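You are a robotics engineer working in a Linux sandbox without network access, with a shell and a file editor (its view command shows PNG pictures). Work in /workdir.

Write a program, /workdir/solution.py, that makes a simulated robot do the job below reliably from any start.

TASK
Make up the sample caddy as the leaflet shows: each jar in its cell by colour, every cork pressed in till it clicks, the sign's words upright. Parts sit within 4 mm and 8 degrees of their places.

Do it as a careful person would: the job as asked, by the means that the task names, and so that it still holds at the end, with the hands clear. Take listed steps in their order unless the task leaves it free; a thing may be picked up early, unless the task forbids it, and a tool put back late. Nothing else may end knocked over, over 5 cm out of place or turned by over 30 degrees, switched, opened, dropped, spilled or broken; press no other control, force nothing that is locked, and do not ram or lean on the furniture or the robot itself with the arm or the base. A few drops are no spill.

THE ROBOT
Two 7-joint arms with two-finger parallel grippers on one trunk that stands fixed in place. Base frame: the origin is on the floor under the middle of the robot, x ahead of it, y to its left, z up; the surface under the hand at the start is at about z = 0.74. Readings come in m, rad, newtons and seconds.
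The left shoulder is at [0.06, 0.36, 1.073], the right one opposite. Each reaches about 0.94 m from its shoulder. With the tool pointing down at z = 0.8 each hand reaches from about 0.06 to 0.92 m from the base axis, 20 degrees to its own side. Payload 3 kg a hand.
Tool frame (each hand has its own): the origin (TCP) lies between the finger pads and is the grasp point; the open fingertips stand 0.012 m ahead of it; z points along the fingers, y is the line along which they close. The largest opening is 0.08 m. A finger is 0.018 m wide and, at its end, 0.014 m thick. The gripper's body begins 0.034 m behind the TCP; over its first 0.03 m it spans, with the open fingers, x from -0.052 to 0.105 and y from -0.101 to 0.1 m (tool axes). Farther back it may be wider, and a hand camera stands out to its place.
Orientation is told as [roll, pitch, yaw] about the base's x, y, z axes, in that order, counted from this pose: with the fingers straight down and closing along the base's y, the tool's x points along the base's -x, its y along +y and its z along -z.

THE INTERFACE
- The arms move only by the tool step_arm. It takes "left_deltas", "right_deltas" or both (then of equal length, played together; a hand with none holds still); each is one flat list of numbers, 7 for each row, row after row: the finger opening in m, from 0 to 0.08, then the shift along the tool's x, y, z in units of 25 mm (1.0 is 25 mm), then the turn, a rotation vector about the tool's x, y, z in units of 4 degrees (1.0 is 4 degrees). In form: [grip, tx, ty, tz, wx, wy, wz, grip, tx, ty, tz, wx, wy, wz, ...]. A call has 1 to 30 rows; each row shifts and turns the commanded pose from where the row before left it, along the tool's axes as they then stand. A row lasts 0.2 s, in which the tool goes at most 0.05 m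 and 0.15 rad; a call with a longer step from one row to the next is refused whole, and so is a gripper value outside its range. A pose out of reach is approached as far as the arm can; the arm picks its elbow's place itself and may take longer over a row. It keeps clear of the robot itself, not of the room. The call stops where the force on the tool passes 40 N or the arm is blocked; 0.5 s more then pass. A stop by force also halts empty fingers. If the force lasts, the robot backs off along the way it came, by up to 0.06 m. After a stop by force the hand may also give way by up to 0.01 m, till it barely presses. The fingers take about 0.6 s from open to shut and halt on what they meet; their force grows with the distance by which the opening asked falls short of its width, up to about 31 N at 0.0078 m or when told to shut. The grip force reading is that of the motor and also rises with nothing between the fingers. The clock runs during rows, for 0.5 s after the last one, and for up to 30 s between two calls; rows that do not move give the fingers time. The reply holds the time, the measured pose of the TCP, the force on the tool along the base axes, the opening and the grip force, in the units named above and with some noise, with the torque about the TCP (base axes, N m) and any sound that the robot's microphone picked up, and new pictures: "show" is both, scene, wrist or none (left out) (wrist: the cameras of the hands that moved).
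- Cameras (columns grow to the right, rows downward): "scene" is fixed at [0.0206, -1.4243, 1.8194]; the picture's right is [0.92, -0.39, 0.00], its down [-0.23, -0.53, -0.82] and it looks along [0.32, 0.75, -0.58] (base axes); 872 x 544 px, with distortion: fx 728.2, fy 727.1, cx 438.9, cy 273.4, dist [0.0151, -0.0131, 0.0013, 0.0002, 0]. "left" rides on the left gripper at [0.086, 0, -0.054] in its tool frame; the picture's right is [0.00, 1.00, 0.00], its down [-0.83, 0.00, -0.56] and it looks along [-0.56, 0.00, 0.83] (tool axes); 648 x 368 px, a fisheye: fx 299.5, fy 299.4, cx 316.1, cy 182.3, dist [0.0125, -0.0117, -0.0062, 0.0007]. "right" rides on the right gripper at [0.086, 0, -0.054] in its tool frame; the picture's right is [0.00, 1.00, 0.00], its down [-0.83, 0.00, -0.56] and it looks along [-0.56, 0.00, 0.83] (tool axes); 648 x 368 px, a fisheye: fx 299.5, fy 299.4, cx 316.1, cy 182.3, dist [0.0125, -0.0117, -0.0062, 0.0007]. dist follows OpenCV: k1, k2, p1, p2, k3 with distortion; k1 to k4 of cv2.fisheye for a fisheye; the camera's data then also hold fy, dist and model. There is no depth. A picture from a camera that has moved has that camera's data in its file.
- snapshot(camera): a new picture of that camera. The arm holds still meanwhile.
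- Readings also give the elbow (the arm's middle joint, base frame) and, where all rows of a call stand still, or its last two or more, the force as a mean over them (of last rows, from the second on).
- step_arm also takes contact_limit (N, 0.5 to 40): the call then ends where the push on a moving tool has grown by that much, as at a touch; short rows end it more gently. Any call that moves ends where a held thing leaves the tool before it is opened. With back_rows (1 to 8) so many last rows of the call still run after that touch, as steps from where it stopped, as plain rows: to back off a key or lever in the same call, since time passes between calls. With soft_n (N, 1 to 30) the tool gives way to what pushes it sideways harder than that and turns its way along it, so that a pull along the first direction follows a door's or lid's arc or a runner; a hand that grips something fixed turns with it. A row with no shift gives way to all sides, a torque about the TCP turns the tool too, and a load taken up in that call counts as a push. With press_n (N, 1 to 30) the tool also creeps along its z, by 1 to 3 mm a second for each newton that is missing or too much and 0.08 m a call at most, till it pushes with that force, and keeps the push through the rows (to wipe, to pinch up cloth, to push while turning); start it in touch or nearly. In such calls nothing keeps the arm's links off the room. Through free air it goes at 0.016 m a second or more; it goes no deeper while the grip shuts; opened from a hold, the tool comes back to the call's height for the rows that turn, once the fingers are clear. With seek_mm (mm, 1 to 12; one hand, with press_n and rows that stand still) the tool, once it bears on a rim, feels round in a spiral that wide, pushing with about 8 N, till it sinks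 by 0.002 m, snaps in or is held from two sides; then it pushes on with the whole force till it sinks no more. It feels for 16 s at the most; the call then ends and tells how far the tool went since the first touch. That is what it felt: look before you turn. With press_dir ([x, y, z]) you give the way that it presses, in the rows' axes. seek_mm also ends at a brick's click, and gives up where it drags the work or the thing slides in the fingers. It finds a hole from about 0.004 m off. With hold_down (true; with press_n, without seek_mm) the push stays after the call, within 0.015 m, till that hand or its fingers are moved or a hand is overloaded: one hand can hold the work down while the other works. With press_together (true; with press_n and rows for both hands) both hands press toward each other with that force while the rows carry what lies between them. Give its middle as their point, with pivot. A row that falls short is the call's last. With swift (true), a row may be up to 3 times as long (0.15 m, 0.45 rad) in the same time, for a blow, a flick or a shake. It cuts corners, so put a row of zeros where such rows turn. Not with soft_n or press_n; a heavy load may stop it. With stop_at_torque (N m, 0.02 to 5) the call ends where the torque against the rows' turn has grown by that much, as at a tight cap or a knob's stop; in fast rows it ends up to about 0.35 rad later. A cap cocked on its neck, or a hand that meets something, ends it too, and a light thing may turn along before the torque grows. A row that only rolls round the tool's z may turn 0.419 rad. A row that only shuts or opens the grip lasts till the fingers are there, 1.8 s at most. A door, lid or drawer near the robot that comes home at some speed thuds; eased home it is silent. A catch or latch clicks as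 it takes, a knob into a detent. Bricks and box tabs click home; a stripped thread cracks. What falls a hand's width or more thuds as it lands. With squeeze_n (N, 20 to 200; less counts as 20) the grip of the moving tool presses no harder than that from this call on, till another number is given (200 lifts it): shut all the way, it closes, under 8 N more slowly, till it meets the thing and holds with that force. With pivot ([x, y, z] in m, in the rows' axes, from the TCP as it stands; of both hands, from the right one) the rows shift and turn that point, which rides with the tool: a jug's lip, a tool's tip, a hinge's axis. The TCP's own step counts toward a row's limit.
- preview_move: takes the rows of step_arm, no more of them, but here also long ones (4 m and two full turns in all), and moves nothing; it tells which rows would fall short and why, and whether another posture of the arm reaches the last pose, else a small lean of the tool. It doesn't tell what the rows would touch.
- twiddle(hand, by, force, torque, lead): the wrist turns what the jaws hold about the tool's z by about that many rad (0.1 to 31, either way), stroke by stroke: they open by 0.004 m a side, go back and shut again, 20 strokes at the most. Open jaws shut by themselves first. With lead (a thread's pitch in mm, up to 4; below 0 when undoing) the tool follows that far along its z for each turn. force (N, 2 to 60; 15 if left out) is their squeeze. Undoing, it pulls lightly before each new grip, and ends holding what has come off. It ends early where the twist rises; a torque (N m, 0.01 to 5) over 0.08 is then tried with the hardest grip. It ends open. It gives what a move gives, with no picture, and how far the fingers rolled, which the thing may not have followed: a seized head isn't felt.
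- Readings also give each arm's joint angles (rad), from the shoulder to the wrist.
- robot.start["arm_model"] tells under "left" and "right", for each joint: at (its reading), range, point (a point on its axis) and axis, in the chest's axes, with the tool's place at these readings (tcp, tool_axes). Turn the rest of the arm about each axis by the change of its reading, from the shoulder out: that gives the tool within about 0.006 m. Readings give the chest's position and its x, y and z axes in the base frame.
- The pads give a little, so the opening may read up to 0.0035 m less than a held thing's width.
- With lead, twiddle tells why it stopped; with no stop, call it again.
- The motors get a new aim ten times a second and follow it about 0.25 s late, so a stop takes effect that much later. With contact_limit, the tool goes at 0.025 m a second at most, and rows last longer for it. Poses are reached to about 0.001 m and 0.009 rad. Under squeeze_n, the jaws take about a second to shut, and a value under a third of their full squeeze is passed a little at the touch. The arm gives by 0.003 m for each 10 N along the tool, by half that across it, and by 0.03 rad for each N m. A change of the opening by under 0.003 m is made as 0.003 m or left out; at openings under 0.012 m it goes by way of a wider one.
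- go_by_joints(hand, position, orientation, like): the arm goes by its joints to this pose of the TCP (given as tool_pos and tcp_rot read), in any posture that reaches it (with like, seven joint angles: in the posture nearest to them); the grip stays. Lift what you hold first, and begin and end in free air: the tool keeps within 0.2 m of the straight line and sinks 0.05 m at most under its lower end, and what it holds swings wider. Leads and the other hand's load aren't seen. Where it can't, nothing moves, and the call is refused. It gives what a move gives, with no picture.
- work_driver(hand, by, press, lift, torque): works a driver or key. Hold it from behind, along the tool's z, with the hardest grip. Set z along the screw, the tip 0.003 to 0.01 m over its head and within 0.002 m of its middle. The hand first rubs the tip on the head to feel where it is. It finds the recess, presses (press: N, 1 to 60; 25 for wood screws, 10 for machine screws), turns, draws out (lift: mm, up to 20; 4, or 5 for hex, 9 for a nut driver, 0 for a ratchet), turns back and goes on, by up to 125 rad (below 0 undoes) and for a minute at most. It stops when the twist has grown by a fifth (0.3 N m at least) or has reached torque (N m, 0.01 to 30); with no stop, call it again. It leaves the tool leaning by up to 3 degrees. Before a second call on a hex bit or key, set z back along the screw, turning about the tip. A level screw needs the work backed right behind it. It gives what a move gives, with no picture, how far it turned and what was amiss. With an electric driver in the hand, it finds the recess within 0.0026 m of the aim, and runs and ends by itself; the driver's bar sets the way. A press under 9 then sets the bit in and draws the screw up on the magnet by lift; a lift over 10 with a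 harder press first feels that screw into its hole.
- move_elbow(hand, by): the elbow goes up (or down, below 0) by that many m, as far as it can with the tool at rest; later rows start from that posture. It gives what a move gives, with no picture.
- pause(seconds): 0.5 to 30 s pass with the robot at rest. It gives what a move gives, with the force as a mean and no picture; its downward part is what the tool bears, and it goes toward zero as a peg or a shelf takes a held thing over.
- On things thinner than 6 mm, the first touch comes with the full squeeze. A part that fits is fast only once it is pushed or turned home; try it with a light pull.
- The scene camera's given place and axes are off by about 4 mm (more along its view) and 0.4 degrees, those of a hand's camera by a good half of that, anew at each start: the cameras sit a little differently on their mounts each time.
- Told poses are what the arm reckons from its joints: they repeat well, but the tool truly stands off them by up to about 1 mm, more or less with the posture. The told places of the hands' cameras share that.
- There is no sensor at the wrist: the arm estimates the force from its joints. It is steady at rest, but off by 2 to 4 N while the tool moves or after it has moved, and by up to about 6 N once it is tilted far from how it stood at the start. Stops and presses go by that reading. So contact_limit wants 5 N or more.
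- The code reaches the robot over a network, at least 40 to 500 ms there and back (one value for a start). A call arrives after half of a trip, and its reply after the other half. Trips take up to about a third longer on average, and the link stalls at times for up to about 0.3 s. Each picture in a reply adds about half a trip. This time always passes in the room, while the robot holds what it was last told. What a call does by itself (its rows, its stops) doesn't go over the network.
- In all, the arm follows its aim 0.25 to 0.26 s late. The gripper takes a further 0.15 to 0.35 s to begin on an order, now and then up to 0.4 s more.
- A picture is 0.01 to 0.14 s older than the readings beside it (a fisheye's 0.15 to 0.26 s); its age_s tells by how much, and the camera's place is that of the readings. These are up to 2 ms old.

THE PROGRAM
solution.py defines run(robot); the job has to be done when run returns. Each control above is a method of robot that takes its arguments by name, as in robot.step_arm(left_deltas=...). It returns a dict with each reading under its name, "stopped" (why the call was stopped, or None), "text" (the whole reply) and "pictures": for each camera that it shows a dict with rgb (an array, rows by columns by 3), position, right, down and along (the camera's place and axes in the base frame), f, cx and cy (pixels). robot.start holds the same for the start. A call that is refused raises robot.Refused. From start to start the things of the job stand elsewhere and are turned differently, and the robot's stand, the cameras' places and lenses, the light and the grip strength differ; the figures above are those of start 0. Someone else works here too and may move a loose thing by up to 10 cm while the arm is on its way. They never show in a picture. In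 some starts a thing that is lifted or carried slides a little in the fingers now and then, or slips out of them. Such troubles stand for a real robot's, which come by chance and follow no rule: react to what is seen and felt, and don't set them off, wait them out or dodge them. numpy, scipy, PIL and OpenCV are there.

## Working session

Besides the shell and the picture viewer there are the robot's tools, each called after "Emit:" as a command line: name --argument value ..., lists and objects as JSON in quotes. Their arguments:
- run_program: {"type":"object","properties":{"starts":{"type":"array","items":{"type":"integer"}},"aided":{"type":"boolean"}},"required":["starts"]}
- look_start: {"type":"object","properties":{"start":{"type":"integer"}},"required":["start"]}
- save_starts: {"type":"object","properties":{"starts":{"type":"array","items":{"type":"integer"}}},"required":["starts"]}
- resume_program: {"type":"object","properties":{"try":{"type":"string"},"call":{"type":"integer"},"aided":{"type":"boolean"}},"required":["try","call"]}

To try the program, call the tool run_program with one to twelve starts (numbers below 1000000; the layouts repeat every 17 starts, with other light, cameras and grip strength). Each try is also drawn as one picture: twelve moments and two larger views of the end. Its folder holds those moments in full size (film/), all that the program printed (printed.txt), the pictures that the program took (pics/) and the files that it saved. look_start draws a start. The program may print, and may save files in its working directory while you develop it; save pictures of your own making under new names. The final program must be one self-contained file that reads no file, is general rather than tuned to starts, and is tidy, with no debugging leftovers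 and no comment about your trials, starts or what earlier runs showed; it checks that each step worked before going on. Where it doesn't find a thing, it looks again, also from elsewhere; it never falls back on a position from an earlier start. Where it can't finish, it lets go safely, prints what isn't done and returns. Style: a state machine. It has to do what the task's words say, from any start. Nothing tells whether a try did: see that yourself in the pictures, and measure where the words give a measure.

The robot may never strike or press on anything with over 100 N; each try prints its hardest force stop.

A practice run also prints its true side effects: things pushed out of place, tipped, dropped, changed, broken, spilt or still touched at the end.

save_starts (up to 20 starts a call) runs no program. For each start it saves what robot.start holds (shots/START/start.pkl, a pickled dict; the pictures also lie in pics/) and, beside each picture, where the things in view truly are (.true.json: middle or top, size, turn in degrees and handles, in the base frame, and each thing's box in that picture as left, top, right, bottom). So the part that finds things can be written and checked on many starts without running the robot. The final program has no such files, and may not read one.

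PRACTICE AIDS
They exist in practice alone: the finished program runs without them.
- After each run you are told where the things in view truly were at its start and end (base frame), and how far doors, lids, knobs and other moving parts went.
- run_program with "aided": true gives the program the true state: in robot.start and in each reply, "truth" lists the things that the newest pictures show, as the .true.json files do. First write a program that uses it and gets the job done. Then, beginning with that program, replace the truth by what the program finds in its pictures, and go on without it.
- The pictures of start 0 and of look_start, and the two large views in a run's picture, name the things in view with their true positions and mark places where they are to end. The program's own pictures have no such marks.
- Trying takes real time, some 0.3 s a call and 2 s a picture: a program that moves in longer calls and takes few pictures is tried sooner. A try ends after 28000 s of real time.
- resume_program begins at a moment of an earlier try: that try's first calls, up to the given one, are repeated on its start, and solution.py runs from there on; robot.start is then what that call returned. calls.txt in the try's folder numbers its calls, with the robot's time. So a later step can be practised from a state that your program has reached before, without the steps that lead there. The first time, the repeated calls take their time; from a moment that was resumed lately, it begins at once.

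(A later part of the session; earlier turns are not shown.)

```bash
cd /workdir; sed -n 1,360p src/h_job.py
```

```text
# ------------------------------------------------------------------ what stands where

class Stage(enum.Enum):
    LOOSE = enum.auto()
    PUT_IN = enum.auto()
    PRESSED = enum.auto()
    DONE = enum.auto()


class Part(Thing):
    """A thing that goes into the caddy: its seat there, and how far above it it first meets a rim."""

    def __init__(self, name, shape, seat, entry, colour=None, in_rack=None):
        super().__init__(name, shape)
        self.seat, self.entry, self.colour, self.in_rack = seat, entry, colour, in_rack
        self.stage, self.searches = Stage.LOOSE, 0


def cell(colour):
    column, row = CELLS[colour]
    x, y = CAVITY_MIDDLE
    return shift(x + (1 - column) * CELL_PITCH, y + (0.5 - row) * CELL_PITCH, CADDY_FLOOR)


class Scene:
    """What is known of the table, and the looks that keep it true."""

    def __init__(self):
        self.caddy, self.rack = Thing("caddy", CADDY), Thing("rack", RACK)
        middle = shift(*CAVITY_MIDDLE, CADDY_FLOOR)
        self.dividers = [Part("long divider", LONG_DIVIDER, middle, 0.030, in_rack=shift(0, -0.045, 0))]
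        for name, side, y in (("first", -1, -0.135), ("second", 1, -0.09)):
            seat = middle @ shift(side * CELL_PITCH / 2, 0, 0) @ turn(Z, -90)
            self.dividers.append(Part(f"{name} short divider", SHORT_DIVIDER, seat, 0.030, in_rack=shift(0, y, 0)))
        self.jars = {colour: Part(f"{colour} jar", JAR, cell(colour), 0.040, colour) for colour in CELLS}
        self.corks = [Part(f"cork of the {colour} jar", CORK, cell(colour) @ ON_JAR, 0.009, colour) for colour in CELLS]
        self.spoon = Part("spoon", SPOON, shift(*SPOON_HOLE, CADDY_FLOOR), 0.030, in_rack=shift(0.15, -0.05, 0))
        self.sign = Part("sign", SIGN, shift(*SLOT_MIDDLE, CADDY_FLOOR), 0.030, in_rack=np.eye(4))
        self.parts = [*self.dividers, *self.jars.values(), *self.corks, self.spoon, self.sign]
        self.loose_corks, self.room, self.boards = [], [], []
        self.area, self.overview = None, []

    def bodies(self, *leaving_out):
        """All things of known place, as (shape, pose) pairs."""
        things = [self.caddy, self.rack, *self.parts, *self.loose_corks]
        return [thing.body for thing in things if thing.sure and thing not in leaving_out]

    def near(self, thing, *leaving_out):
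        """The bodies that could hide a thing."""
        return [(shape, pose) for shape, pose in self.bodies(thing, *leaving_out)
                if shape.distance(apply(inverse(pose), thing.centre[None]))[0] < thing.shape.radius + 0.06]

    def ground_under(self, spot, margin):
        """The heights at which something may stand at a spot."""
        inside = -min(JAR_BOARD.distance(apply(inverse(pose), [(*spot[:2], TABLE + 0.004)]))[0]
                      for pose in self.boards + [self.rack.pose])
        return [BOARD] if inside > 0.0039 else [TABLE, BOARD] if inside > -margin else [TABLE]

    def set_caddy(self, pose):
        for part in self.parts:
            if part.stage is not Stage.LOOSE:
                part.pose = pose @ inverse(self.caddy.pose) @ part.pose
        self.caddy.seen_at(pose)

    def set_rack(self, pose):
        self.rack.seen_at(pose)
        for part in self.parts:
            if part.in_rack is not None:
                part.seen_at(pose @ part.in_rack)

    def see_caddy(self, views):
        score, pose = settle(CADDY, self.caddy.pose, views, 0.008, (-2, 0, 2), self.near(self.caddy))
        if score < 0.45:
            raise self.caddy.missed("is not where it was")
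        self.set_caddy(pose)

    def see_rack(self, views):
        score, pose = settle(RACK, self.rack.pose, views, 0.012, (-3, 0, 3), self.near(self.rack))
        if score < 0.4:
            raise self.rack.missed("is not where it was")
        self.set_rack(pose)

    def see_round(self, thing, views):
        """Measures a loose jar or cork; tells whether it stands plainly upright."""
        shape, others = thing.shape, self.near(thing)
        score, pose = best(find_round(shape, TILTS[shape], thing.centre, views, 0.012, others))
        if score < 0.5 or colour_share(shape, pose, views, thing.colour if shape is JAR else "tan") < 0.3:
            raise thing.missed("is not where it was")
        centre = apply(pose, shape.centre)
        standing = best(settle(shape, shift(*centre[:2], height), views, 0.006, others=others)
                        for height in self.ground_under(centre, 0.008))
        upright = angle(pose[:3, 2], Z) < 12 and standing[0] > score - 0.06
        thing.seen_at(standing[1] if upright else pose)
        return upright

    def see_load(self, arm, views):
        """Measures how the load sits in the fingers, in which it can slide and swing."""
        shape, tool, others = arm.load.shape, arm.pose, self.near(arm.load)

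        def refined(poses, reach, freedom):
            pose = search(shape, poses, views, grid(reach, 0.001) @ tool[:3, :3].T, others)[1]
            pose = fit(shape, pose, views, np.array(freedom), tool[:3, :3], others)
            return match(shape, pose, views, others=others)[0], pose

        score, pose = refined([tool @ arm.hold], (0.003, 0.002, 0), (0.002, 0.001, 0.0007, 0.3, 0.7, 0.3))
        lateral = shift(0, (inverse(tool) @ pose - arm.hold)[1, 3], 0)
        slid = refined([tool @ lateral @ turn(Y, swing) @ arm.hold for swing in sorted(range(-20, 21, 2), key=abs)],
                       (0.010, 0, 0.012), (0.002, 0.001, 0.002, 0.3, 2, 0.3))
        if slid[0] > score + 0.08:
            score, pose = slid
        if score < 0.3:
            raise Trouble(f"the {arm.load.name} is not seen in the hand")
        arm.take(arm.load, inverse(tool) @ pose)


# ------------------------------------------------------------------ skills

class Worker:
    """The moves, looks and grips that the job is made of."""

    def __init__(self, robot):
        self.rig, self.scene = Rig(robot), Scene()
        self.left, self.right = self.rig.arms

    # ---- moving about

    def obstacles(self, arm, *leaving_out):
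        other = self.rig.other(arm)
        boards = [(JAR_BOARD, pose) for pose in self.scene.boards]
        return self.scene.room + boards + self.scene.bodies(arm.load, *leaving_out) + [other.hand]

    def route(self, arm, target):
        """A way up, across and down, no higher than the things in between ask for."""
        obstacles = self.obstacles(arm)
        for floor in (0.80, 0.845, 0.89, 0.925):
            tops = [moved(pose, Z * max(0, floor - lowest(arm.bodies(pose)))) for pose in (arm.aim, target)]
            way = arm.way(tops, 0.02)[len(arm.way(tops[:1], 0.02)) - 1:]
            room = [min(gap(body, obstacles) for body in arm.bodies(pose)) for pose in way]
            if min(room) >= min(0.02, room[0] - 0.002, room[-1] - 0.002):
                break
        return [pose for pose, before in zip(tops + [target], [arm.aim] + tops)
                if pose is target or not np.allclose(pose, before, atol=1e-4)]

    def fly(self, arm, target, look=False):
        return arm.go(*self.route(arm, target), look=look)

    def park(self, arm):
        spot = tool_pose((0.40, 0.38 * arm.outward, 1.02), -60 * arm.outward)
        if np.linalg.norm(origin(arm.aim) - origin(spot)) > 0.03:
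            self.fly(arm, spot)

    def make_room(self, arm):
        self.park(self.rig.other(arm))

    # ---- looking

    def viewpoint(self, arm, point, yaws, distance, steeps):
        """A free pose within reach from which the arm's camera has the point well in view."""
        obstacles, blockers = self.obstacles(arm), [self.rig.other(arm).hand]
        around = point + grid((0.04, 0.04, 0), 0.02)
        for farther, steep, yaw, aside in itertools.product((0, 0.04, 0.08, 0.13, 0.2), steeps, yaws, (0, 25, -25)):
            pose = looking_at(point, yaw, distance + farther, steep)
            eye = frame(origin(pose @ arm.camera_in_tool))
            pose = eye @ turn(Z, aside) @ inverse(eye) @ pose
            if (arm.reaches(pose) and origin(pose)[2] < 1.09
                    and arm.imagined_view(pose, blockers).shows(around).mean() > 0.75
                    and min(gap(body, obstacles) for body in arm.bodies(pose)) > 0.03):
                return pose
        raise Trouble(f"the {arm.side} hand finds no place to look from")

    def look_at(self, arm, point, yaws=(0, 30, -30), distance=0.2, steeps=(27, 40, 52)):
        return self.fly(arm, self.viewpoint(arm, point, yaws, distance, steeps), look=True)

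    def look_about(self, arm, point, distance=0.27):
        """Two looks at a point from different sides."""
        toward = heading(point - arm.shoulder)
        return [view for side in (-1, 1)
                for view in self.look_at(arm, point, [toward + side * off for off in (40, 25, 10, 0)], distance)]

    def look_over(self, manner):
        """Both cameras sweep the table, in one of several manners."""
        near, far, height, yaw, lean = SWEEPS[manner % len(SWEEPS)]
        views = []
        for x, y in ((near, 0.12), (far, 0.12), (far, 0.40), (near, 0.40)):
            targets = {self.left: tool_pose((x, y, height), yaw, lean, 180 + yaw),
                       self.right: tool_pose((x, y - 0.54, height), yaw, lean, 180 + yaw)}
            views += self.rig.travel({arm: self.route(arm, pose) for arm, pose in targets.items()}, look=True)
        self.scene.overview = views
        return views

    def look_over_side(self, arm):
        """One camera sweeps its own side and the middle."""
        return [view for x, y in ((0.50, 0.02), (0.72, 0.02), (0.76, 0.36), (0.50, 0.36))
                for view in self.fly(arm, tool_pose((x, y * arm.outward, 0.96), 0, 8, 180), look=True)]

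    def watch(self, arm, part):
        """A look from the idle hand at a plate that hovers over the caddy, tied to the caddy's place."""
        watcher, caddy = self.rig.other(arm), self.scene.caddy
        normal = heading(part.pose[:3, 1])
        yaws = [yaw for yaw in (normal + off for off in (-45, 45, 135, -135, -30, 30, -60, 60))
                if math.sin(math.radians(yaw)) * watcher.outward < 0]
        yaws.sort(key=lambda yaw: math.cos(math.radians(yaw)) < 0)
        view, = self.look_at(watcher, apply(part.pose, (0, 0, 0.01)), yaws, 0.22, (52, 40))
        others = self.scene.near(caddy)
        seen = settle(CADDY, caddy.pose, [view], 0.005, others=others)[1]
        seen = fit(CADDY, seen, [view], np.array([0.001] * 3 + [0.1] * 3), others=others)
        view.camera = caddy.pose @ inverse(seen) @ view.camera
        return view

    # ---- taking

    def can_grasp(self, arm, grasp, opening, thing, least=0.002):
        obstacles = self.obstacles(arm, thing)[:-1]
        return arm.reaches(grasp, backed(grasp), moved(grasp, 0.04 * Z)) and all(
            gap(arm.bodies(backed(grasp, back), opening)[0], obstacles) > least for back in (0, 0.02, 0.05))

    def close_on(self, arm, thing, grasp, widths):
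        """Goes from nearby onto the grasp and shuts the fingers."""
        opening = arm.opening
        arm.go(backed(grasp, 0.03))
        there = arm.creep(grasp)
        if there:
            arm.jaws(0.0)
        if not there or not widths[0] < arm.width < widths[1]:
            arm.jaws(opening)
            arm.go(backed(arm.aim))
            raise thing.missed("did not come between the fingers")
        hold = inverse(arm.pose) @ thing.pose
        arm.take(thing, centred_hold(thing.shape, hold) if isinstance(thing, Part) else hold)

    def take_from_rack(self, part, grip, widths):
        arm, scene = self.right, self.scene
        arm.opening = 0.03
        scene.see_rack(self.look_at(arm, part.centre))
        scene.see_rack(self.fly(arm, backed(part.pose @ grip), look=True))
        self.close_on(arm, part, part.pose @ grip, widths)

    def draw_out(self, arm, height):
        arm.load.in_rack = None
        if not arm.creep(moved(arm.aim, height * Z), 15):
            raise Trouble(f"the {arm.load.name} does not come free")

    def round_grip(self, arm, thing):
        """The plainest grip by which an arm can take a jar or a cork, or None."""
        grips = round_grips(thing.shape, thing.pose)
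        if angle(thing.pose[:3, 2], Z) < 40:
            usual = -45 * arm.outward
            grips.sort(key=lambda grip: angle(grip[:3, 2], -Z)
                       + 0.04 * abs(wrapped(heading(-(thing.pose @ grip)[:3, 0]) - usual)))
        grips = [grip for grip in grips if arm.reaches(thing.pose @ grip)]
        return next((grip for least in (0.006, 0.002) for grip in grips
                     if self.can_grasp(arm, thing.pose @ grip, thing.shape.width + 0.016, thing, least)), None)

    def take_round(self, arm, thing):
        opening, views = thing.shape.width + 0.016, []
        for _ in range(4):
            grip = self.round_grip(arm, thing)
            if grip is None:
                break
            before, arm.opening = thing.pose, 0.08
            views = views[-1:] + self.fly(arm, backed(thing.pose @ grip), look=True)
            if not self.scene.see_round(thing, views) and len(views) < 2:
                toward = heading(-arm.aim[:3, 0])
                views += self.look_at(arm, thing.centre, [toward + off for off in (60, -60, 40, -40, 20, -20, 0)], 0.17)
                self.scene.see_round(thing, views)
                continue
            thing.pose = spun_like(thing.pose, before)
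            if (angle(thing.pose[:3, 2], before[:3, 2]) < 12
                    and self.can_grasp(arm, thing.pose @ grip, opening, thing, 0.0005)):
                arm.opening = opening
                self.close_on(arm, thing, thing.pose @ grip, (0.024, 0.045))
                return
        raise thing.missed("offers no grip")

    def pass_sign(self, taker):
        """Hands the sign over; it stays in whichever hand is idle until its turn comes."""
        giver, sign = self.rig.other(taker), self.scene.sign
        self.park(taker)
        self.fly(giver, shift(0.46, 0, 0.90) @ turn(Z, -90) @ inverse(giver.hold))
        taker.opening = 0.03
        views = self.look_at(taker, sign.centre, [-yaw * taker.outward for yaw in (45, 30, 60)])
        poses = [giver.pose @ turn(Y, swing) @ giver.hold for swing in range(-20, 21, 2)]
        pose = search(SIGN, poses, views, grid((0.002, 0.012, 0.012), 0.002))[1]
        pose = fit(SIGN, pose, views, np.array([0.002, 0.003, 0.003, 2, 0.3, 0.3]))
        if match(SIGN, pose, views)[0] < 0.35:
            raise Trouble("the sign is not seen in the hand")
        giver.take(sign, inverse(giver.pose) @ pose)
        grasp = pose @ sign_grip(taker.outward)
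        taker.go(backed(grasp, 0.1))
        self.close_on(taker, sign, grasp, PLATE_WIDTHS)
        giver.release(0.03)
        giver.go(backed(giver.aim))

    def free(self, arm):
        """Makes an arm ready for work."""
        if arm.load is self.scene.sign:
            self.pass_sign(self.rig.other(arm))
        self.make_room(arm)

    # ---- putting

    def seat_of(self, arm, part):
        """The part's seat in the caddy, or None; a round part is turned so that the hand has the most room."""
        if part.shape not in (JAR, CORK):
            return part.seat
        obstacles = self.obstacles(arm, self.scene.jars[part.colour])[:-1]
        options = []
        for spin in range(0, 360, 15):
            seat = part.seat @ turn(Z, spin)
            tool = self.scene.caddy.pose @ seat @ inverse(arm.hold)
            if arm.reaches(tool, moved(tool, 0.06 * Z)):
                room = gap(arm.bodies(tool, arm.width + 0.008)[0], obstacles)
                if room > -0.001:
                    options.append((min(room, 0.003) - 0.0003 * arm.effort(tool), seat))
        return best(options)[1]

    def line_up(self, arm, part, seat):
        """Brings the held part just over its seat and gives the tool's pose with the part home."""
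        scene = self.scene
        views = self.fly(arm, scene.caddy.pose @ shift(0, 0, part.entry + 0.03) @ seat @ inverse(arm.hold), look=True)
        scene.see_caddy(views)
        if part is scene.sign:
            views.append(self.watch(arm, part))
        scene.see_load(arm, views)
        home = scene.caddy.pose @ seat @ inverse(arm.hold)
        for above in (0.012, 0.007, 0.003):
            arm.steer(moved(home, Z * (part.entry + above)))
        return home

    def sink(self, arm, home, lowest_height, enough):
        """Lowers the held part to `lowest_height` above its seat, feeling for the way in if it stops over `enough`."""
        def height():
            return origin(arm.pose)[2] - origin(home)[2]
        arm.creep(moved(arm.aim, Z * (lowest_height - height())), 6)
        if height() > enough:
            arm.press(10, seek_mm=3)
        if height() > enough:
            raise Trouble(f"the {arm.load.name} does not go in")

    def tamp(self, arm, part, force):
        """Presses on a part's top with shut fingers; gives the top's height over its due one."""
        top = apply(self.scene.caddy.pose @ part.seat, (0, 0, part.shape.height))
        over = tool_pose(top + FINGERTIPS * Z, heading(-arm.aim[:3, 0]))
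        self.fly(arm, moved(over, Z * 0.035))
        arm.jaws(0.0)
        arm.creep(moved(over, Z * -0.003), 6)
        arm.press(force, rows=8)
        if part.shape is CORK and not self.rig.clicked:
            arm.creep(moved(arm.aim, Z * -0.006), 10)
        height = origin(arm.pose)[2] - origin(over)[2]
        arm.go(moved(arm.aim, Z * 0.05))
        return height


# ------------------------------------------------------------------ the job

class State(enum.Enum):
    """Each state is run by the method of Job that bears its name."""
    SURVEY = enum.auto()
    BRING_CADDY = enum.auto()
```

```bash
cd /workdir; sed -n 360,700p src/h_job.py
```

```text
    BRING_CADDY = enum.auto()
    CALIBRATE = enum.auto()
    FETCH_RACK = enum.auto()
    LIFT_SIGN = enum.auto()
    CHOOSE = enum.auto()
    FIND = enum.auto()
    TAKE = enum.auto()
    STAND_UP = enum.auto()
    INSERT = enum.auto()
    PRESS = enum.auto()
    CHECK = enum.auto()
    RETURN_RACK = enum.auto()
    RECOVER = enum.auto()
    FINISH = enum.auto()
    END = enum.auto()


class Job(Worker):
    WORK_SPOT = (0.43, 0.0)
    RACK_WITHIN = 0.845
    PATIENCE = 8

    def __init__(self, robot):
        super().__init__(robot)
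        self.part, self.arm = None, self.right
        self.rack_home, self.surveys = None, 0
        self.resume, self.troubles = None, collections.Counter()

    def run(self):
        state = State.SURVEY
        while state is not State.END:
            try:
                state = getattr(self, state.name.lower())()
            except Trouble as trouble:
                state = self.after(trouble, state)

    def after(self, trouble, state):
        """The state that follows a trouble."""
        if state is State.FINISH:
            return State.END
        if state in (State.SURVEY, State.BRING_CADDY, State.CALIBRATE):
            self.resume = State.SURVEY
        elif state in (State.FETCH_RACK, State.LIFT_SIGN, State.RETURN_RACK):
            self.resume = state
        elif state is not State.RECOVER:
            self.resume = State.CHOOSE
        self.troubles[self.resume, self.part] += 1
        if self.troubles[self.resume, self.part] > self.PATIENCE:
            print(f"Giving up: {trouble}.")
            return State.FINISH
        return State.RECOVER

    def holder(self, thing):
        return next((arm for arm in self.rig.arms if arm.load is thing), None)

    # ---- making ready

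    def survey(self):
        scene = self.scene
        views = self.look_over(self.surveys)
        self.surveys += 1
        scene.area = find_table(views)
        if scene.area is None:
            raise Trouble("the table is not seen")
        (rack_score, rack), (board_score, board) = find_boards(views, scene.area)
        caddy_score, caddy = find_caddy(views, scene.area)
        if rack_score < 0.45 or caddy_score < 0.55:
            raise Trouble("the caddy or the rack is not seen")
        scene.set_rack(rack)
        scene.set_caddy(caddy)
        self.rack_home = rack
        scene.room = find_room(views, scene.area, origin(rack)[0] + 0.015)
        scene.boards = [board] if board_score > 0.4 else []
        for jar in scene.jars.values():
            self.find_jar(jar, views)
        return State.BRING_CADDY

    def bring_caddy(self):
        scene, caddy = self.scene, self.scene.caddy
        if (abs(wrapped(heading(caddy.pose[:3, 0]) + 90)) < 10 and origin(caddy.pose)[0] < 0.47
                and abs(origin(caddy.pose)[1]) < 0.15):
            return State.CALIBRATE
        spots = free_spots(scene.overview, (0.30, 0.56, -0.32, 0.32), (0.09, 0.125), self.WORK_SPOT)
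        if not len(spots):
            spots = free_spots(scene.overview, (0.30, 0.56, -0.36, 0.36), (0.075, 0.11), self.WORK_SPOT)
        if not len(spots):
            raise Trouble("there is no room for the caddy")
        goal = frame(spots[0]) @ turn(Z, -90)
        options = []
        for arm, wall, flip, tilt in itertools.product(self.rig.arms, (-0.060, 0.0525), (0, 180), (0, 15, -15)):
            grip = face_grip((0.008, wall, CADDY_TOP - 0.008), flip, tilt)
            if arm.reaches(goal @ grip) and self.can_grasp(arm, caddy.pose @ grip, 0.05, caddy):
                options.append((-abs(tilt) - 100 * max(0.68, arm.stretch(caddy.pose @ grip))
                                - 0.01 * arm.wrist_turn(goal @ grip), (arm, grip)))
        if not options:
            raise Trouble("the caddy offers no grip")
        arm, grip = best(options)[1]
        self.make_room(arm)
        arm.opening = 0.05
        scene.see_caddy(self.fly(arm, backed(caddy.pose @ grip, 0.09), look=True))
        self.close_on(arm, caddy, caddy.pose @ grip, (0.006, 0.028))
        start, end = arm.aim, goal @ inverse(arm.hold)
        across = moved(start, origin(goal) - origin(caddy.pose))
        for height in (0.042, 0.08):
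            route = [moved(pose, height * Z) for pose in (start, across, end)]
            if min(gap((CADDY, pose @ arm.hold), scene.bodies(caddy)) for pose in arm.way(route, 0.02)[3:]) > 0.008:
                break
        arm.creep(route[0], 30)
        self.rig.play({arm: arm.way(route[1:] + [moved(end, 0.012 * Z)], 0.025)})
        if self.rig.reply["stopped"]:
            raise Trouble(self.rig.reply["stopped"])
        arm.creep(moved(end, -0.001 * Z), 14)
        arm.release(0.05)
        arm.go(backed(arm.aim))
        scene.set_caddy(goal)
        return State.CALIBRATE

    def calibrate(self):
        """Each camera learns how it sits on its hand, from three looks at the caddy."""
        scene, caddy = self.scene, self.scene.caddy
        for arm in sorted(self.rig.arms, key=lambda each: np.linalg.norm(origin(each.aim) - caddy.centre)):
            self.make_room(arm)
            arm.opening = 0.08
            views = []
            for yaw in (150, 75, -10):
                views += self.fly(arm, looking_at(apply(caddy.pose, (0, 0, CADDY_TOP)), -yaw * arm.outward, 0.17), True)
            scene.see_caddy(views)
            mount, pose = fit_mount(CADDY, caddy.pose, views)
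            if min(match(CADDY, pose, [view])[0] for view in views) < 0.6:
                raise Trouble("the looks at the caddy disagree")
            arm.mount = mount
            scene.set_caddy(pose)
        return State.FETCH_RACK

    def slide_rack(self, handle, grip, widths, offset):
        arm, scene = self.right, self.scene
        self.take_from_rack(handle, grip, widths)
        start = arm.pose
        slid = arm.creep(moved(arm.aim, offset), 20)
        scene.set_rack(moved(scene.rack.pose, (origin(arm.pose) - origin(start)) * (1, 1, 0)))
        arm.release(0.03)
        arm.go(backed(arm.aim))
        if not slid:
            raise Trouble("the rack does not slide")

    def fetch_rack(self):
        """Draws the rack near by its front divider, if the sign stands out of reach."""
        self.make_room(self.right)
        beyond = origin(self.scene.rack.pose)[0] - self.RACK_WITHIN
        if beyond > 0:
            self.slide_rack(self.scene.dividers[1], face_grip((0, 0, 0.033), 180), PLATE_WIDTHS, -X * (beyond + 0.01))
        return State.LIFT_SIGN

    def lift_sign(self):
        """The sign stands in the way of a hand that takes the dividers, so it is picked up early."""
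        sign = self.scene.sign
        if sign.in_rack is not None:
            self.take_from_rack(sign, sign_grip(self.right.outward), PLATE_WIDTHS)
            self.draw_out(self.right, 0.035)
        return State.CHOOSE

    # ---- a part's way into the caddy

    def choose(self):
        self.part = part = next((each for each in self.scene.parts if each.stage is not Stage.DONE), None)
        if part is None:
            return State.RETURN_RACK
        if self.holder(part):
            self.arm = self.holder(part)
            return State.INSERT
        if part.stage is not Stage.LOOSE:
            return State.PRESS
        return State.TAKE if part.sure else State.FIND

    def idle_arm(self):
        return self.left if self.right.load else self.right

    def find_jar(self, jar, views):
        score, pose = find_jar(jar.colour, views, self.scene.area)
        if score > 0.48:
            jar.seen_at(pose)

    def find(self):
        """Looks for the part, each time more widely or from elsewhere."""
        scene, part, arm = self.scene, self.part, self.idle_arm()
        if part.shape is CORK and scene.loose_corks:
            scene.loose_corks.sort(key=lambda cork: self.round_grip(arm, cork) is None)
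            part.seen_at(scene.loose_corks.pop(0).pose)
            return State.TAKE
        part.searches += 1
        if part.shape is CORK and part.searches == 1:
            self.free(self.right)
            self.right.opening = 0.08
            views = self.look_over_side(self.right)
        else:
            views = self.look_over(part.searches)
        if part.shape is JAR:
            self.find_jar(part, views)
        elif part.shape is CORK:
            found = find_corks(views, scene.area, scene.bodies() + scene.room[1:])
            scene.loose_corks = [Thing("cork", CORK, pose) for score, pose in found if score > 0.48]
        if not part.sure and not (part.shape is CORK and scene.loose_corks):
            raise Trouble(f"the {part.name} is not found")
        return State.CHOOSE

    def take(self):
        scene, part = self.scene, self.part
        if part.shape in (JAR, CORK):
            arms = (self.left, self.right) if part.shape is JAR else (self.right, self.left)
            self.arm = arm = next((each for each in arms if self.round_grip(each, part) is not None), None)
            if arm is None:
                raise part.missed("is out of reach")
            self.free(arm)
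            self.take_round(arm, part)
        else:
            self.arm = arm = self.right
            self.free(arm)
            if part is scene.spoon:
                self.take_from_rack(part, face_grip((0, 0, 0.094), 180), (0.002, 0.013))
            else:
                self.take_from_rack(part, face_grip((0, 0, 0.037), 180), PLATE_WIDTHS)
            self.draw_out(arm, 0.035 if part is scene.spoon else 0.02)
        return State.INSERT

    def stand_up(self):
        """Sets the held jar or cork down on a free spot, as nearly upright as the hand can get it."""
        scene, arm, part = self.scene, self.arm, self.part
        spots = free_spots(scene.overview, (0.32, 0.62, -0.5, 0.5), (0.035, 0.035), (0.45, 0.27 * arm.outward))
        spots = [spot for spot in spots[::7][:150] if gap((JAR, frame(spot)), scene.bodies(part)) > 0.045][:4]
        obstacles = self.obstacles(arm)
        axis = arm.hold[:3, 2]
        upright = math.degrees(math.atan2(axis[0], -axis[2]))
        for short, spot, yaw in itertools.product(range(0, int(abs(upright)) + 5, 5), spots, range(-180, 180, 30)):
            tool = turn(Z, yaw) @ turn(Y, 180 + upright - np.sign(upright) * short)
            load = tool @ arm.hold
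            tool = moved(tool, spot - apply(load, part.shape.centre) * (1, 1, 0) - Z * lowest([(part.shape, load)]))
            if arm.reaches(tool, backed(tool)) and gap(arm.bodies(tool, arm.width + 0.012)[0], obstacles) > 0.003:
                break
        else:
            raise Trouble(f"there is no place to stand the {part.name} up")
        self.fly(arm, moved(tool, 0.015 * Z))
        arm.creep(moved(tool, -0.001 * Z), 6)
        arm.release(arm.width + 0.012)
        arm.go(backed(arm.aim, 0.07))
        part.seen_at(frame(spot))
        return State.TAKE

    def insert(self):
        scene, arm, part = self.scene, self.arm, self.part
        self.make_room(arm)
        if part.shape is CORK:
            part.seat = inverse(scene.caddy.pose) @ scene.jars[part.colour].pose @ ON_JAR
        seat = self.seat_of(arm, part)
        if seat is None or (part.shape in (JAR, CORK) and angle(arm.hold[:3, 2], -Z) > 25):
            return State.STAND_UP
        home = self.line_up(arm, part, seat)
        self.rig.clicked = False
        self.sink(arm, home, *DEPTHS[part.shape])
        arm.release(arm.width + 0.01)
        part.stage = Stage.PUT_IN
        arm.go(moved(arm.aim, 0.05 * Z))
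        return State.PRESS

    def press(self):
        """Dividers and corks are pressed home; the other parts sink by their weight."""
        part = self.part
        if part.stage is Stage.PUT_IN and part.shape in (LONG_DIVIDER, SHORT_DIVIDER, CORK):
            height = self.tamp(self.arm, part, 30 if part.shape is CORK else 10)
            if abs(height) > 0.0025 or (part.shape is CORK and not self.rig.clicked):
                raise Trouble(f"the {part.name} is not home")
        part.stage = Stage.PRESSED
        return State.CHECK

    def check(self):
        scene, arm, part = self.scene, self.arm, self.part
        arm.opening = 0.08
        part.pose = scene.caddy.pose @ part.seat
        if part.shape in (JAR, CORK):
            views = self.fly(arm, moved(arm.aim, 0.02 * Z), look=True)
        else:
            views = self.look_at(arm, part.centre, (-40 * arm.outward, -20 * arm.outward, 0))
        scene.see_caddy(views)
        score, pose = settle(part.shape, part.pose, views, 0.004, others=scene.near(part))
        if part.shape in (JAR, CORK):
            part.pose = pose
        part.stage = Stage.DONE
        return State.CHOOSE

    # ---- troubles, and the end

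    def recover(self):
        """Gets the hands clear, and looks anew for the caddy or the rack if they have moved."""
        scene = self.scene
        for arm in self.rig.arms:
            if arm.load in (scene.caddy, scene.rack):
                arm.creep(moved(arm.aim, Z * (TABLE - lowest([arm.load.body]) - 0.002)), 14)
                arm.release(0.05)
            if origin(arm.aim)[2] < 0.93:
                arm.creep(moved(arm.aim, 0.05 * Z), 25)
        if self.resume is not State.SURVEY:
            for thing, update in ((scene.caddy, scene.set_caddy), (scene.rack, scene.set_rack)):
                if not thing.sure:
                    arm = self.right if thing is scene.rack else self.arm
                    self.make_room(arm)
                    score, pose = scan(thing.shape, thing.pose, self.look_about(arm, thing.centre))
                    if score < 0.35:
                        raise Trouble(f"the {thing.name} is not found")
                    update(pose)
        return self.resume

    def return_rack(self):
        scene = self.scene
        offset = origin(self.rack_home) - origin(scene.rack.pose)
        if np.linalg.norm(offset) > 0.025:
            self.make_room(self.right)
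            self.right.opening = 0.04
            grip = face_grip((0, -0.135, 0.0135), 180)
            scene.see_rack(self.fly(self.right, backed(scene.rack.pose @ grip), look=True))
            self.close_on(self.right, scene.rack, scene.rack.pose @ grip, (0.012, 0.022))
            self.right.creep(moved(self.right.aim, offset), 20)
            self.right.release(0.04)
            self.right.go(backed(self.right.aim))
        return State.FINISH

    def finish(self):
        missing = [part.name for part in self.scene.parts if part.stage is not Stage.DONE]
        if missing:
            print("Not done:", ", ".join(missing))
        for arm in self.rig.arms:
            self.park(arm)
        return State.END


def run(robot):
    Job(robot).run()
```

```bash
cd /workdir; cat dev/hook.py dev/kin.py dev/kin_stubs.py dev/resume.sh dev/fake.py dev/vz.py; cat /tmp/j2.py /tmp/j3.py; ls . runs* 2>/dev/null
```

```text
# ---- dev hook (appended to the program while developing)
import sys, os, time, traceback
sys.path.insert(0,'/workdir/dev')
from rec import Rec
_RESUME=None; _LOG=[None]; _T0=time.process_time(); _J=[None]
def log(*a):
    j=_J[0]; r=j.rig.robot if j else None
    s='[%3d %5.1f c%.0f] '%(getattr(r,'n',0), j.rig.reply['time_s'] if j else 0, time.process_time()-_T0)+' '.join(str(x) for x in a)
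    _LOG[0].write(s+'\n'); _LOG[0].flush()
def _f(v,n=1): return '['+' '.join('%.*f'%(n,x) for x in np.ravel(v))+']'
def _p(P): return 'None' if P is None else _f(origin(P)*1000)+' tilt %.1f yaw %.1f'%(angle(P[:3,2],Z),heading(P[:,0]))
def _true(thing):
    j=_J[0]; key={'caddy':'caddy','jar':'jar','cork':'cork','spoon':'spoon','sign':'sign','divider':'divider'}
    k=[v for kk,v in key.items() if kk in thing.name.split(' of ')[0]]
    tr=[t for t in j.rig.reply.get('truth',[]) if k and k[0] in t['name']]
    if not tr: return ''
    t=min(tr,key=lambda t:np.linalg.norm(thing.centre-t['centre'])); d=(thing.centre-t['centre'])*1000
    return ' | vs truth %s tilt %s yaw %s'%(_f(d),t['tilt'],t['yaw']) if np.linalg.norm(d)<40 else ''
def _wrap(owner,name,after=None,before=None):
    f=getattr(owner,name) if not isinstance(owner,dict) else owner[name]
    def g(*a,**k):
        c=before(*a,**k) if before else None
        r=f(*a,**k)
        if after: after(r,c,*a,**k)
        return r
    if isinstance(owner,dict): owner[name]=g
    else: setattr(owner,name,g)
def _play(r,c,rig,ways,look=False,**o):
    t=rig.reply; ex=[l for l in t['text'].split('\n') if not l.startswith(('time_s','left_','right_','chest','left joints','right joints','pictures','stops so far'))]
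    for arm,w in ways.items():
        log('  play',arm.side[0],len(w),'L' if look else '',{k:v for k,v in o.items() if k!='press_dir'} or '',_f(origin(arm.pose)*1000),'err',_f((origin(arm.pose)-origin(arm.aim))*1000),_f(np.degrees(rotation_vector(arm.pose[:3,:3]@arm.aim[:3,:3].T)),2),'w %.1f'%(arm.width*1000),'F',t[arm.side+'_ft_force'],_true(arm.load) if arm.load else '')
    ex=[l[:110].replace('the force on the tool changed by as much as was asked;','TOUCH').split(' the commanded pose')[0] for l in ex if l]
    if ex: log('    TEXT',ex)
_wrap(Rig,'play',_play)
_wrap(globals(),'settle',lambda r,c,shape,pose,*a,**k: log('    settle %.2f'%r[0],_p(r[1]),'moved',_f((origin(r[1])-origin(pose))*1000)))
_wrap(globals(),'find_round',lambda r,c,*a,**k: log('    round',_f([x[0] for x in r],2),_p(best(r)[1])))
_wrap(globals(),'fit_mount',lambda r,c,*a,**k: log('    mount',_f(origin(r[0])*1000,2),_f(np.degrees(rotation_vector(r[0][:3,:3])),2),_p(r[1])))
_wrap(globals(),'find_corks',lambda r,c,*a,**k: [log('    cork %.2f'%s,_p(P)) for s,P in r])
def _sl(r,c,j,arm,views,*a,**k):
    d=inverse(c); log('  see_load',arm.load.name,'score %.2f'%match(*arm.load.body,views,others=j.near(arm.load))[0],'slid',_f((apply(arm.hold,arm.load.shape.centre)-apply(c,arm.load.shape.centre))*1000),_f(np.degrees(rotation_vector((arm.hold@d)[:3,:3]))),_true(arm.load))
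_wrap(Scene,'see_load',_sl,lambda j,arm,*a,**k: arm.hold)
_wrap(Scene,'see_round',lambda r,c,j,t,*a,**k: log('  see_round',t.name,r,_p(t.pose),_true(t)))
_wrap(Scene,'see_caddy',lambda r,c,j,*a,**k: log('  see_caddy',_true(j.caddy)))
for _n in ('tamp','pass_sign','sink','watch'):
    if hasattr(Job,_n): _wrap(Job,_n,lambda r,c,*a,_n=_n,**k: log('  <',_n,r if _n=='tamp' else ''),lambda *a,_n=_n,**k: log('  >',_n))
for _s in State:
    _n=_s.name.lower()
    if hasattr(Job,_n) and _n!='choose': _wrap(Job,_n,None,lambda j,_n=_n: log('==',_n,j.part.name if j.part else ''))
_ti=Trouble.__init__
def _tinit(s,*a): log('TROUBLE',*a); _ti(s,*a)
Trouble.__init__=_tinit
def run(robot,logfile='log.txt'):
    _LOG[0]=open(logfile,'w')
    j=Job(Rec(robot,_RESUME) if logfile=='log.txt' else robot); _J[0]=j
    try: j.run()
    except Exception:
        log(traceback.format_exc()); print('EXC',traceback.format_exc().splitlines()[-1][:200])
    log('END')
"""dev: recorded survey, then a perfect kinematic robot with blind perception; catches planning errors"""
import sys,os; sys.path.insert(0,'/workdir/dev'); os.environ['OPENBLAS_NUM_THREADS']='1'
import numpy as np, copy
from scipy.spatial.transform import Rotation as R
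from rec import load,unpack
class Kin:
    class Refused(Exception): pass
    def __init__(s,run,upto,g):
        s.L=load(run)[:upto+1]; s.start=unpack(s.L[0][2]); s.n=0; s.upto=upto; s.g=g; s.shut={'left':0,'right':0}; s.r=None; s.rows=0; s.was={}
    def pose(s,h): return s.g['frame'](s.r[h+'_tool_pos'],R.from_euler('xyz',s.r[h+'_tcp_rot']).as_matrix()@np.diag([-1.,1,-1]))
    def pic(s,h):
        p=dict(s.start['pictures'][h]); c=s.pose(h)@s.cit[h]
        p.update(position=c[:3,3],right=c[:3,0],down=c[:3,1],along=c[:3,2]); return p
    def snapshot(s,camera): return {'pictures':{camera:s.pic(camera)}}
    def step_arm(s,**k):
        s.n+=1
        if s.n<=s.upto:
            s.r=unpack(s.L[s.n][2]); s.cit={a.side:a.camera_in_tool for a in s.g['_J'][0].rig.arms}; return s.r
        r=s.r=dict(s.r); r['truth']=[]; r['text']=''; r['stopped']=None; r['pictures']={}
        for a in s.g['_J'][0].rig.arms:
            h=a.side
            if h+'_deltas' not in k: continue
            P=a.aim; rows=np.reshape(k[h+'_deltas'],(-1,7)); assert len(rows)<=30
            for w in rows:
                assert np.linalg.norm(w[1:4])<=2.0001 and np.linalg.norm(w[4:])*np.radians(4)<=.15, w
                P=P@s.g['frame'](w[1:4]*.025,R.from_rotvec(np.radians(w[4:]*4)).as_matrix())
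                if not a.reaches(P) and (a.stretch(P)>.715 or a.wrist_turn(P)>160 or a.stretch(P)<.25): s.g['log']('  !! UNREACH',h,P[:3,3].round(3),round(a.stretch(P),3),round(a.wrist_turn(P)))
            r[h+'_tool_pos']=list(P[:3,3]); r[h+'_tcp_rot']=list(R.from_matrix(P[:3,:3]@np.diag([-1.,1,-1])).as_euler('xyz'))
            r[h+'_gripper_width']=w[0] if w[0]>0 else s.shut[h]
            if w[0]>0 and s.was.get(h)==0: s.shut[h]=0
            s.was[h]=w[0]
            if 'show' in k: r['pictures'][h]=s.pic(h)
        r['time_s']+=len(rows)*.2+1
        if 'press_n' in k: r['text']='heard: snap'
        return r
def kin(run,upto=4,logfile='/tmp/kin.txt',extra=None):
    g={'__name__':'sol'}; src='/workdir/solution.py'; exec(compile(open(src).read(),src,'exec'),g)
    rb=Kin(run,upto,g); J=g['Job']
    exec(open('/workdir/dev/kin_stubs.py').read(),g|{'rb':rb,'g':g})
    if extra: extra(g)
    g['run'](rb,logfile); return g
if __name__=='__main__':
    for run in sys.argv[1:]:
        f='/tmp/kin_%s.txt'%run; g=kin('/workdir/runs/'+run,logfile=f)
        L=open(f).read().splitlines(); print(run,L[-1],'unreach',sum('UNREACH' in l for l in L),'standups',sum('== stand_up' in l for l in L),'troubles',sum('TROUBLE' in l for l in L))
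for n in ('see_caddy','see_rack','see_load'): setattr(Scene,n,lambda *a,**k: None)
def _sr(s,t,v):
    if angle(t.pose[:3,2],Z)<10: t.pose=shift(*t.centre[:2],s.ground_under(t.centre,0)[0]); return True
Scene.see_round=_sr
def _blind(name,val):
    f=g[name]
    g[name]=lambda shape,pose,views,*a,**k: f(shape,pose,views,*a,**k) if rb.n<=rb.upto or _S==[0] else val(pose)
_blind('settle',lambda p:(1,p)); _blind('fit',lambda p:p); _blind('match',lambda p:[1]); _blind('search',lambda p:(1,p[len(p)//2]))
g['fit_mount']=lambda shape,pose,views:(np.eye(4),pose)
_c=Job.close_on
def _close(j,arm,thing,grasp,widths,*a,**k):
    rb.shut[arm.side]=0.03 if thing.shape in (JAR,CORK) else np.mean(widths); return _c(j,arm,thing,grasp,widths,*a,**k)
Job.close_on=_close
_fc=g['find_corks']; _S=[]; _V=[]; _R=[]
_sv=Job.survey
def _survey(j):
    r=_sv(j); _V.append(j.scene.overview); _R.append([t.body for t in [j.scene.rack,j.scene.caddy,j.scene.sign,*j.scene.dividers]]); return r
Job.survey=_survey
def _corks(views,area,others=()):
    if not _S: _S.append(0); _S[0]=_fc(_V[0],area,others+_R[0])
    return _S[0]
g['find_corks']=_corks
_t=Job.tamp
Job.tamp=lambda *a: _t(*a)*0
#!/bin/bash
# usage: resume.sh 008_start3 38
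echo "_RESUME=('/workdir/runs/$1',$2)" > /tmp/res.py; bash /workdir/dev/build.sh dev /tmp/res.py
"""dev: a kinematic stand-in that replays recorded survey pictures, to catch errors before a run"""
import sys; sys.path.insert(0,'/workdir/dev')
from rec import load,unpack
class Done(BaseException): pass
class Replay:
    class Refused(Exception): pass
    def __init__(s,run,upto=None):
        s.L=load(run); s.start=unpack(s.L[0][2]); s.n=0; s.upto=upto or len(s.L)-1
    def __getattr__(s,name):
        def call(**kw):
            if s.n>=s.upto: raise Done()
            s.n+=1; n,k,r,t=s.L[s.n]
            if n!=name: print('replay diverged at',s.n,n,name); raise Done()
            if 'refused' in r: raise s.Refused(r['refused'])
            return unpack(r)
        return call
def replay(run,upto=None,src=None,extra=None,logfile='/tmp/replay.txt'):
    g={'__name__':'sol'}; src=src or '/workdir/solution.py'
    exec(compile(open(src).read(),src,'exec'),g)
    if extra: extra(g)
    try: g['run'](Replay(run,upto),logfile)
    except Done: pass
    return g
import sys,glob,os,time
sys.path.insert(0,'/workdir'); sys.path.insert(0,'/workdir/dev')
os.environ['OPENBLAS_NUM_THREADS']='1'
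for f in sorted(glob.glob('/workdir/src/[a-z]_*.py')): exec(compile(open(f).read(),f,'exec'))
from rec import load,unpack
from mont import mont
np.set_printoptions(precision=4,suppress=True,linewidth=160)
def tpose(r,h): return frame(r[h+'_tool_pos'],Rotation.from_euler('xyz',r[h+'_tcp_rot']).as_matrix()@np.diag([-1.,1,-1]))
def views_of(r,mounts=None):
    r=unpack(r); bl=[(hand_shape(round(r[h+'_gripper_width']*1000)),tpose(r,h)) for h in ('left','right')]
    out=[]
    for h in ('left','right'):
        if h in (r.get('pictures') or {}):
            v=View(r['pictures'][h],np.eye(4) if mounts is None else mounts[h],bl); v.side=h; v.tool=tpose(r,h); out.append(v)
    return out
def draw(view,things,scale=2,crop=None,gain=1.3,others=(),rot=True):
    im=cv2.resize(np.clip(view.rgb[:,:,::-1]*gain,0,255).astype(np.uint8),None,fx=scale,fy=scale,interpolation=cv2.INTER_CUBIC)
    allp=[]
    for shape,pose in things:
        px=view.edges_of(shape,pose,others)[1]; allp.append(px)
        for u in px: cv2.circle(im,tuple(int(x*16) for x in (u+.5)*scale-.5),12,(255,255,0),-1,16,4)
    if crop:
        c=view.project(apply(things[0][1],things[0][0].centre)[None])[0]
        w,h=crop if isinstance(crop,tuple) else (crop,crop)
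        im=cv2.getRectSubPix(im,(int(w*scale),int(h*scale)),tuple(float(x) for x in np.round(c*scale)))
    return cv2.rotate(im,cv2.ROTATE_180) if rot else im
def truths(L,i=None):
    out={}
    for l in (L[:5] if i is None else [L[i]]):
        for t in l[2].get('truth',[]):
            if not any(n==t['name'] and np.linalg.norm(np.subtract(c,t['centre']))<.01 for n,c in out): out[(t['name'],tuple(t['centre']))]=t
    return list(out.values())
def ortho(view,z,xr,yr,res=.001,gain=1.2):
    xs=np.arange(xr[1],xr[0],-res); ys=np.arange(yr[1],yr[0],-res)
    P=np.stack(np.meshgrid(xs,ys,[z],indexing='ij'),-1)[:,:,0]
    return np.clip(sample(view.rgb[:,:,::-1].copy(),view.project(P))*gain,0,255).astype(np.uint8)
exec(open('/workdir/dev/vz.py').read())
import pickle
D=pickle.load(open('/tmp/arm.pkl','rb'))
def fk(m,q,chest):
    T=frame(chest); pts=[];axs=[]
    for p,a,d in zip(np.array(m['point']),np.array(m['axis']),q-np.array(m['at'])):
        pts.append(apply(T,p)); axs.append(T[:3,:3]@a)
        R=rotation(unit(a)*d); T=T@frame(p-R@p,R)
    return T@frame(m['tcp'],np.array(m['tool_axes']).T),np.array(pts),np.array(axs)
def jac(T,pts,axs): return np.vstack([np.cross(axs,origin(T)-pts).T,axs.T])
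if __name__=='__main__':
  errs=[];ee=[]
  for d in D[::10]:
    T,pts,axs=fk(d['model'],d['q1'],d['chest'])
    errs.append(np.r_[origin(T)-origin(d['P1']),rotation_vector(T[:3,:3]@d['P1'][:3,:3].T)]); ee.append(pts[3]-d['e1'])
  print(np.abs(errs).max(0),np.abs(ee).max(0))
  # null-space share of small moves
  for d in D:
    n=len(d['rows']); dq=d['q1']-d['q0']
    if n>=8 and d['run']=='11':
        q=d['q0'].copy(); T0=fk(d['model'],q,d['chest'])[0]; P=T0
        for w in d['rows']:
          for k in range(2):
            Pk=P@frame(w[1:4]*.025*(k+1)/2,rotation(np.radians(w[4:]*4)*(k+1)/2))
            for it in range(2):
                T,pts,axs=fk(d['model'],q,d['chest']); e=np.r_[origin(Pk)-origin(T),rotation_vector(Pk[:3,:3]@T[:3,:3].T)]
                q+=np.linalg.pinv(jac(T,pts,axs))@e
          P=Pk
        print(d['h'][0],n,d['q0'].round(2),d['q1'].round(2),(q-d['q1']).round(2))
__name__='x'
exec(open('/tmp/j2.py').read())
def natural(m,chest,P,q):
    q=q.copy(); q[0]+=q[2]*np.cos(q[1]); q[2]=0
    for it in range(20):
        T,pts,axs=fk(m,q,chest); e=np.r_[origin(P)-origin(T),rotation_vector(P[:3,:3]@T[:3,:3].T)]
        if np.linalg.norm(e)<1e-3: break
        J=jac(T,pts,axs); J[:,2]=0; dq=np.linalg.pinv(J)@e; q+=dq/max(1,np.abs(dq).max()/.5)
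    return q,it
for run in ('13','16','t5','t4'):
  for h in ('left','right'):
    dd=[d for d in D if d['run']==run and d['h']==h]
    print(run,h,'j3',' '.join('%.1f'%d['q1'][2] for d in dd[::max(1,len(dd)//25)]))
print(np.array([d['q1'] for d in D]).min(0),np.array([d['q1'] for d in D]).max(0))
t=time.time()
for d in [d for d in D if .8<abs(d['q1'][2])<1.6][::12]:
    q,it=natural(d['model'],d['chest'],d['P1'],d['q1'])
    dev=np.array([origin(fk(d['model'],d['q1']+s*(q-d['q1']),d['chest'])[0])-origin(d['P1']) for s in np.linspace(0,1,7)])
    print(d['h'][0],d['q1'].round(2),q.round(2),it,(dev[np.linalg.norm(dev,axis=1).argmax()]*1000).round(0))
.:
__pycache__
dev
mont.py
pics
runs
shots
solution.py
src
start0
v

runs:
002_start15
003_start15
004_start15
005_start9
006_start16
006_start9
007_start17
007_start18
007_start22
007_start27
008_start2
008_start3
009_start3
010_start3
011_start0
011_start11
011_start13
011_start16
011_start2
011_start4
011_start5
011_start9
012_start2
```

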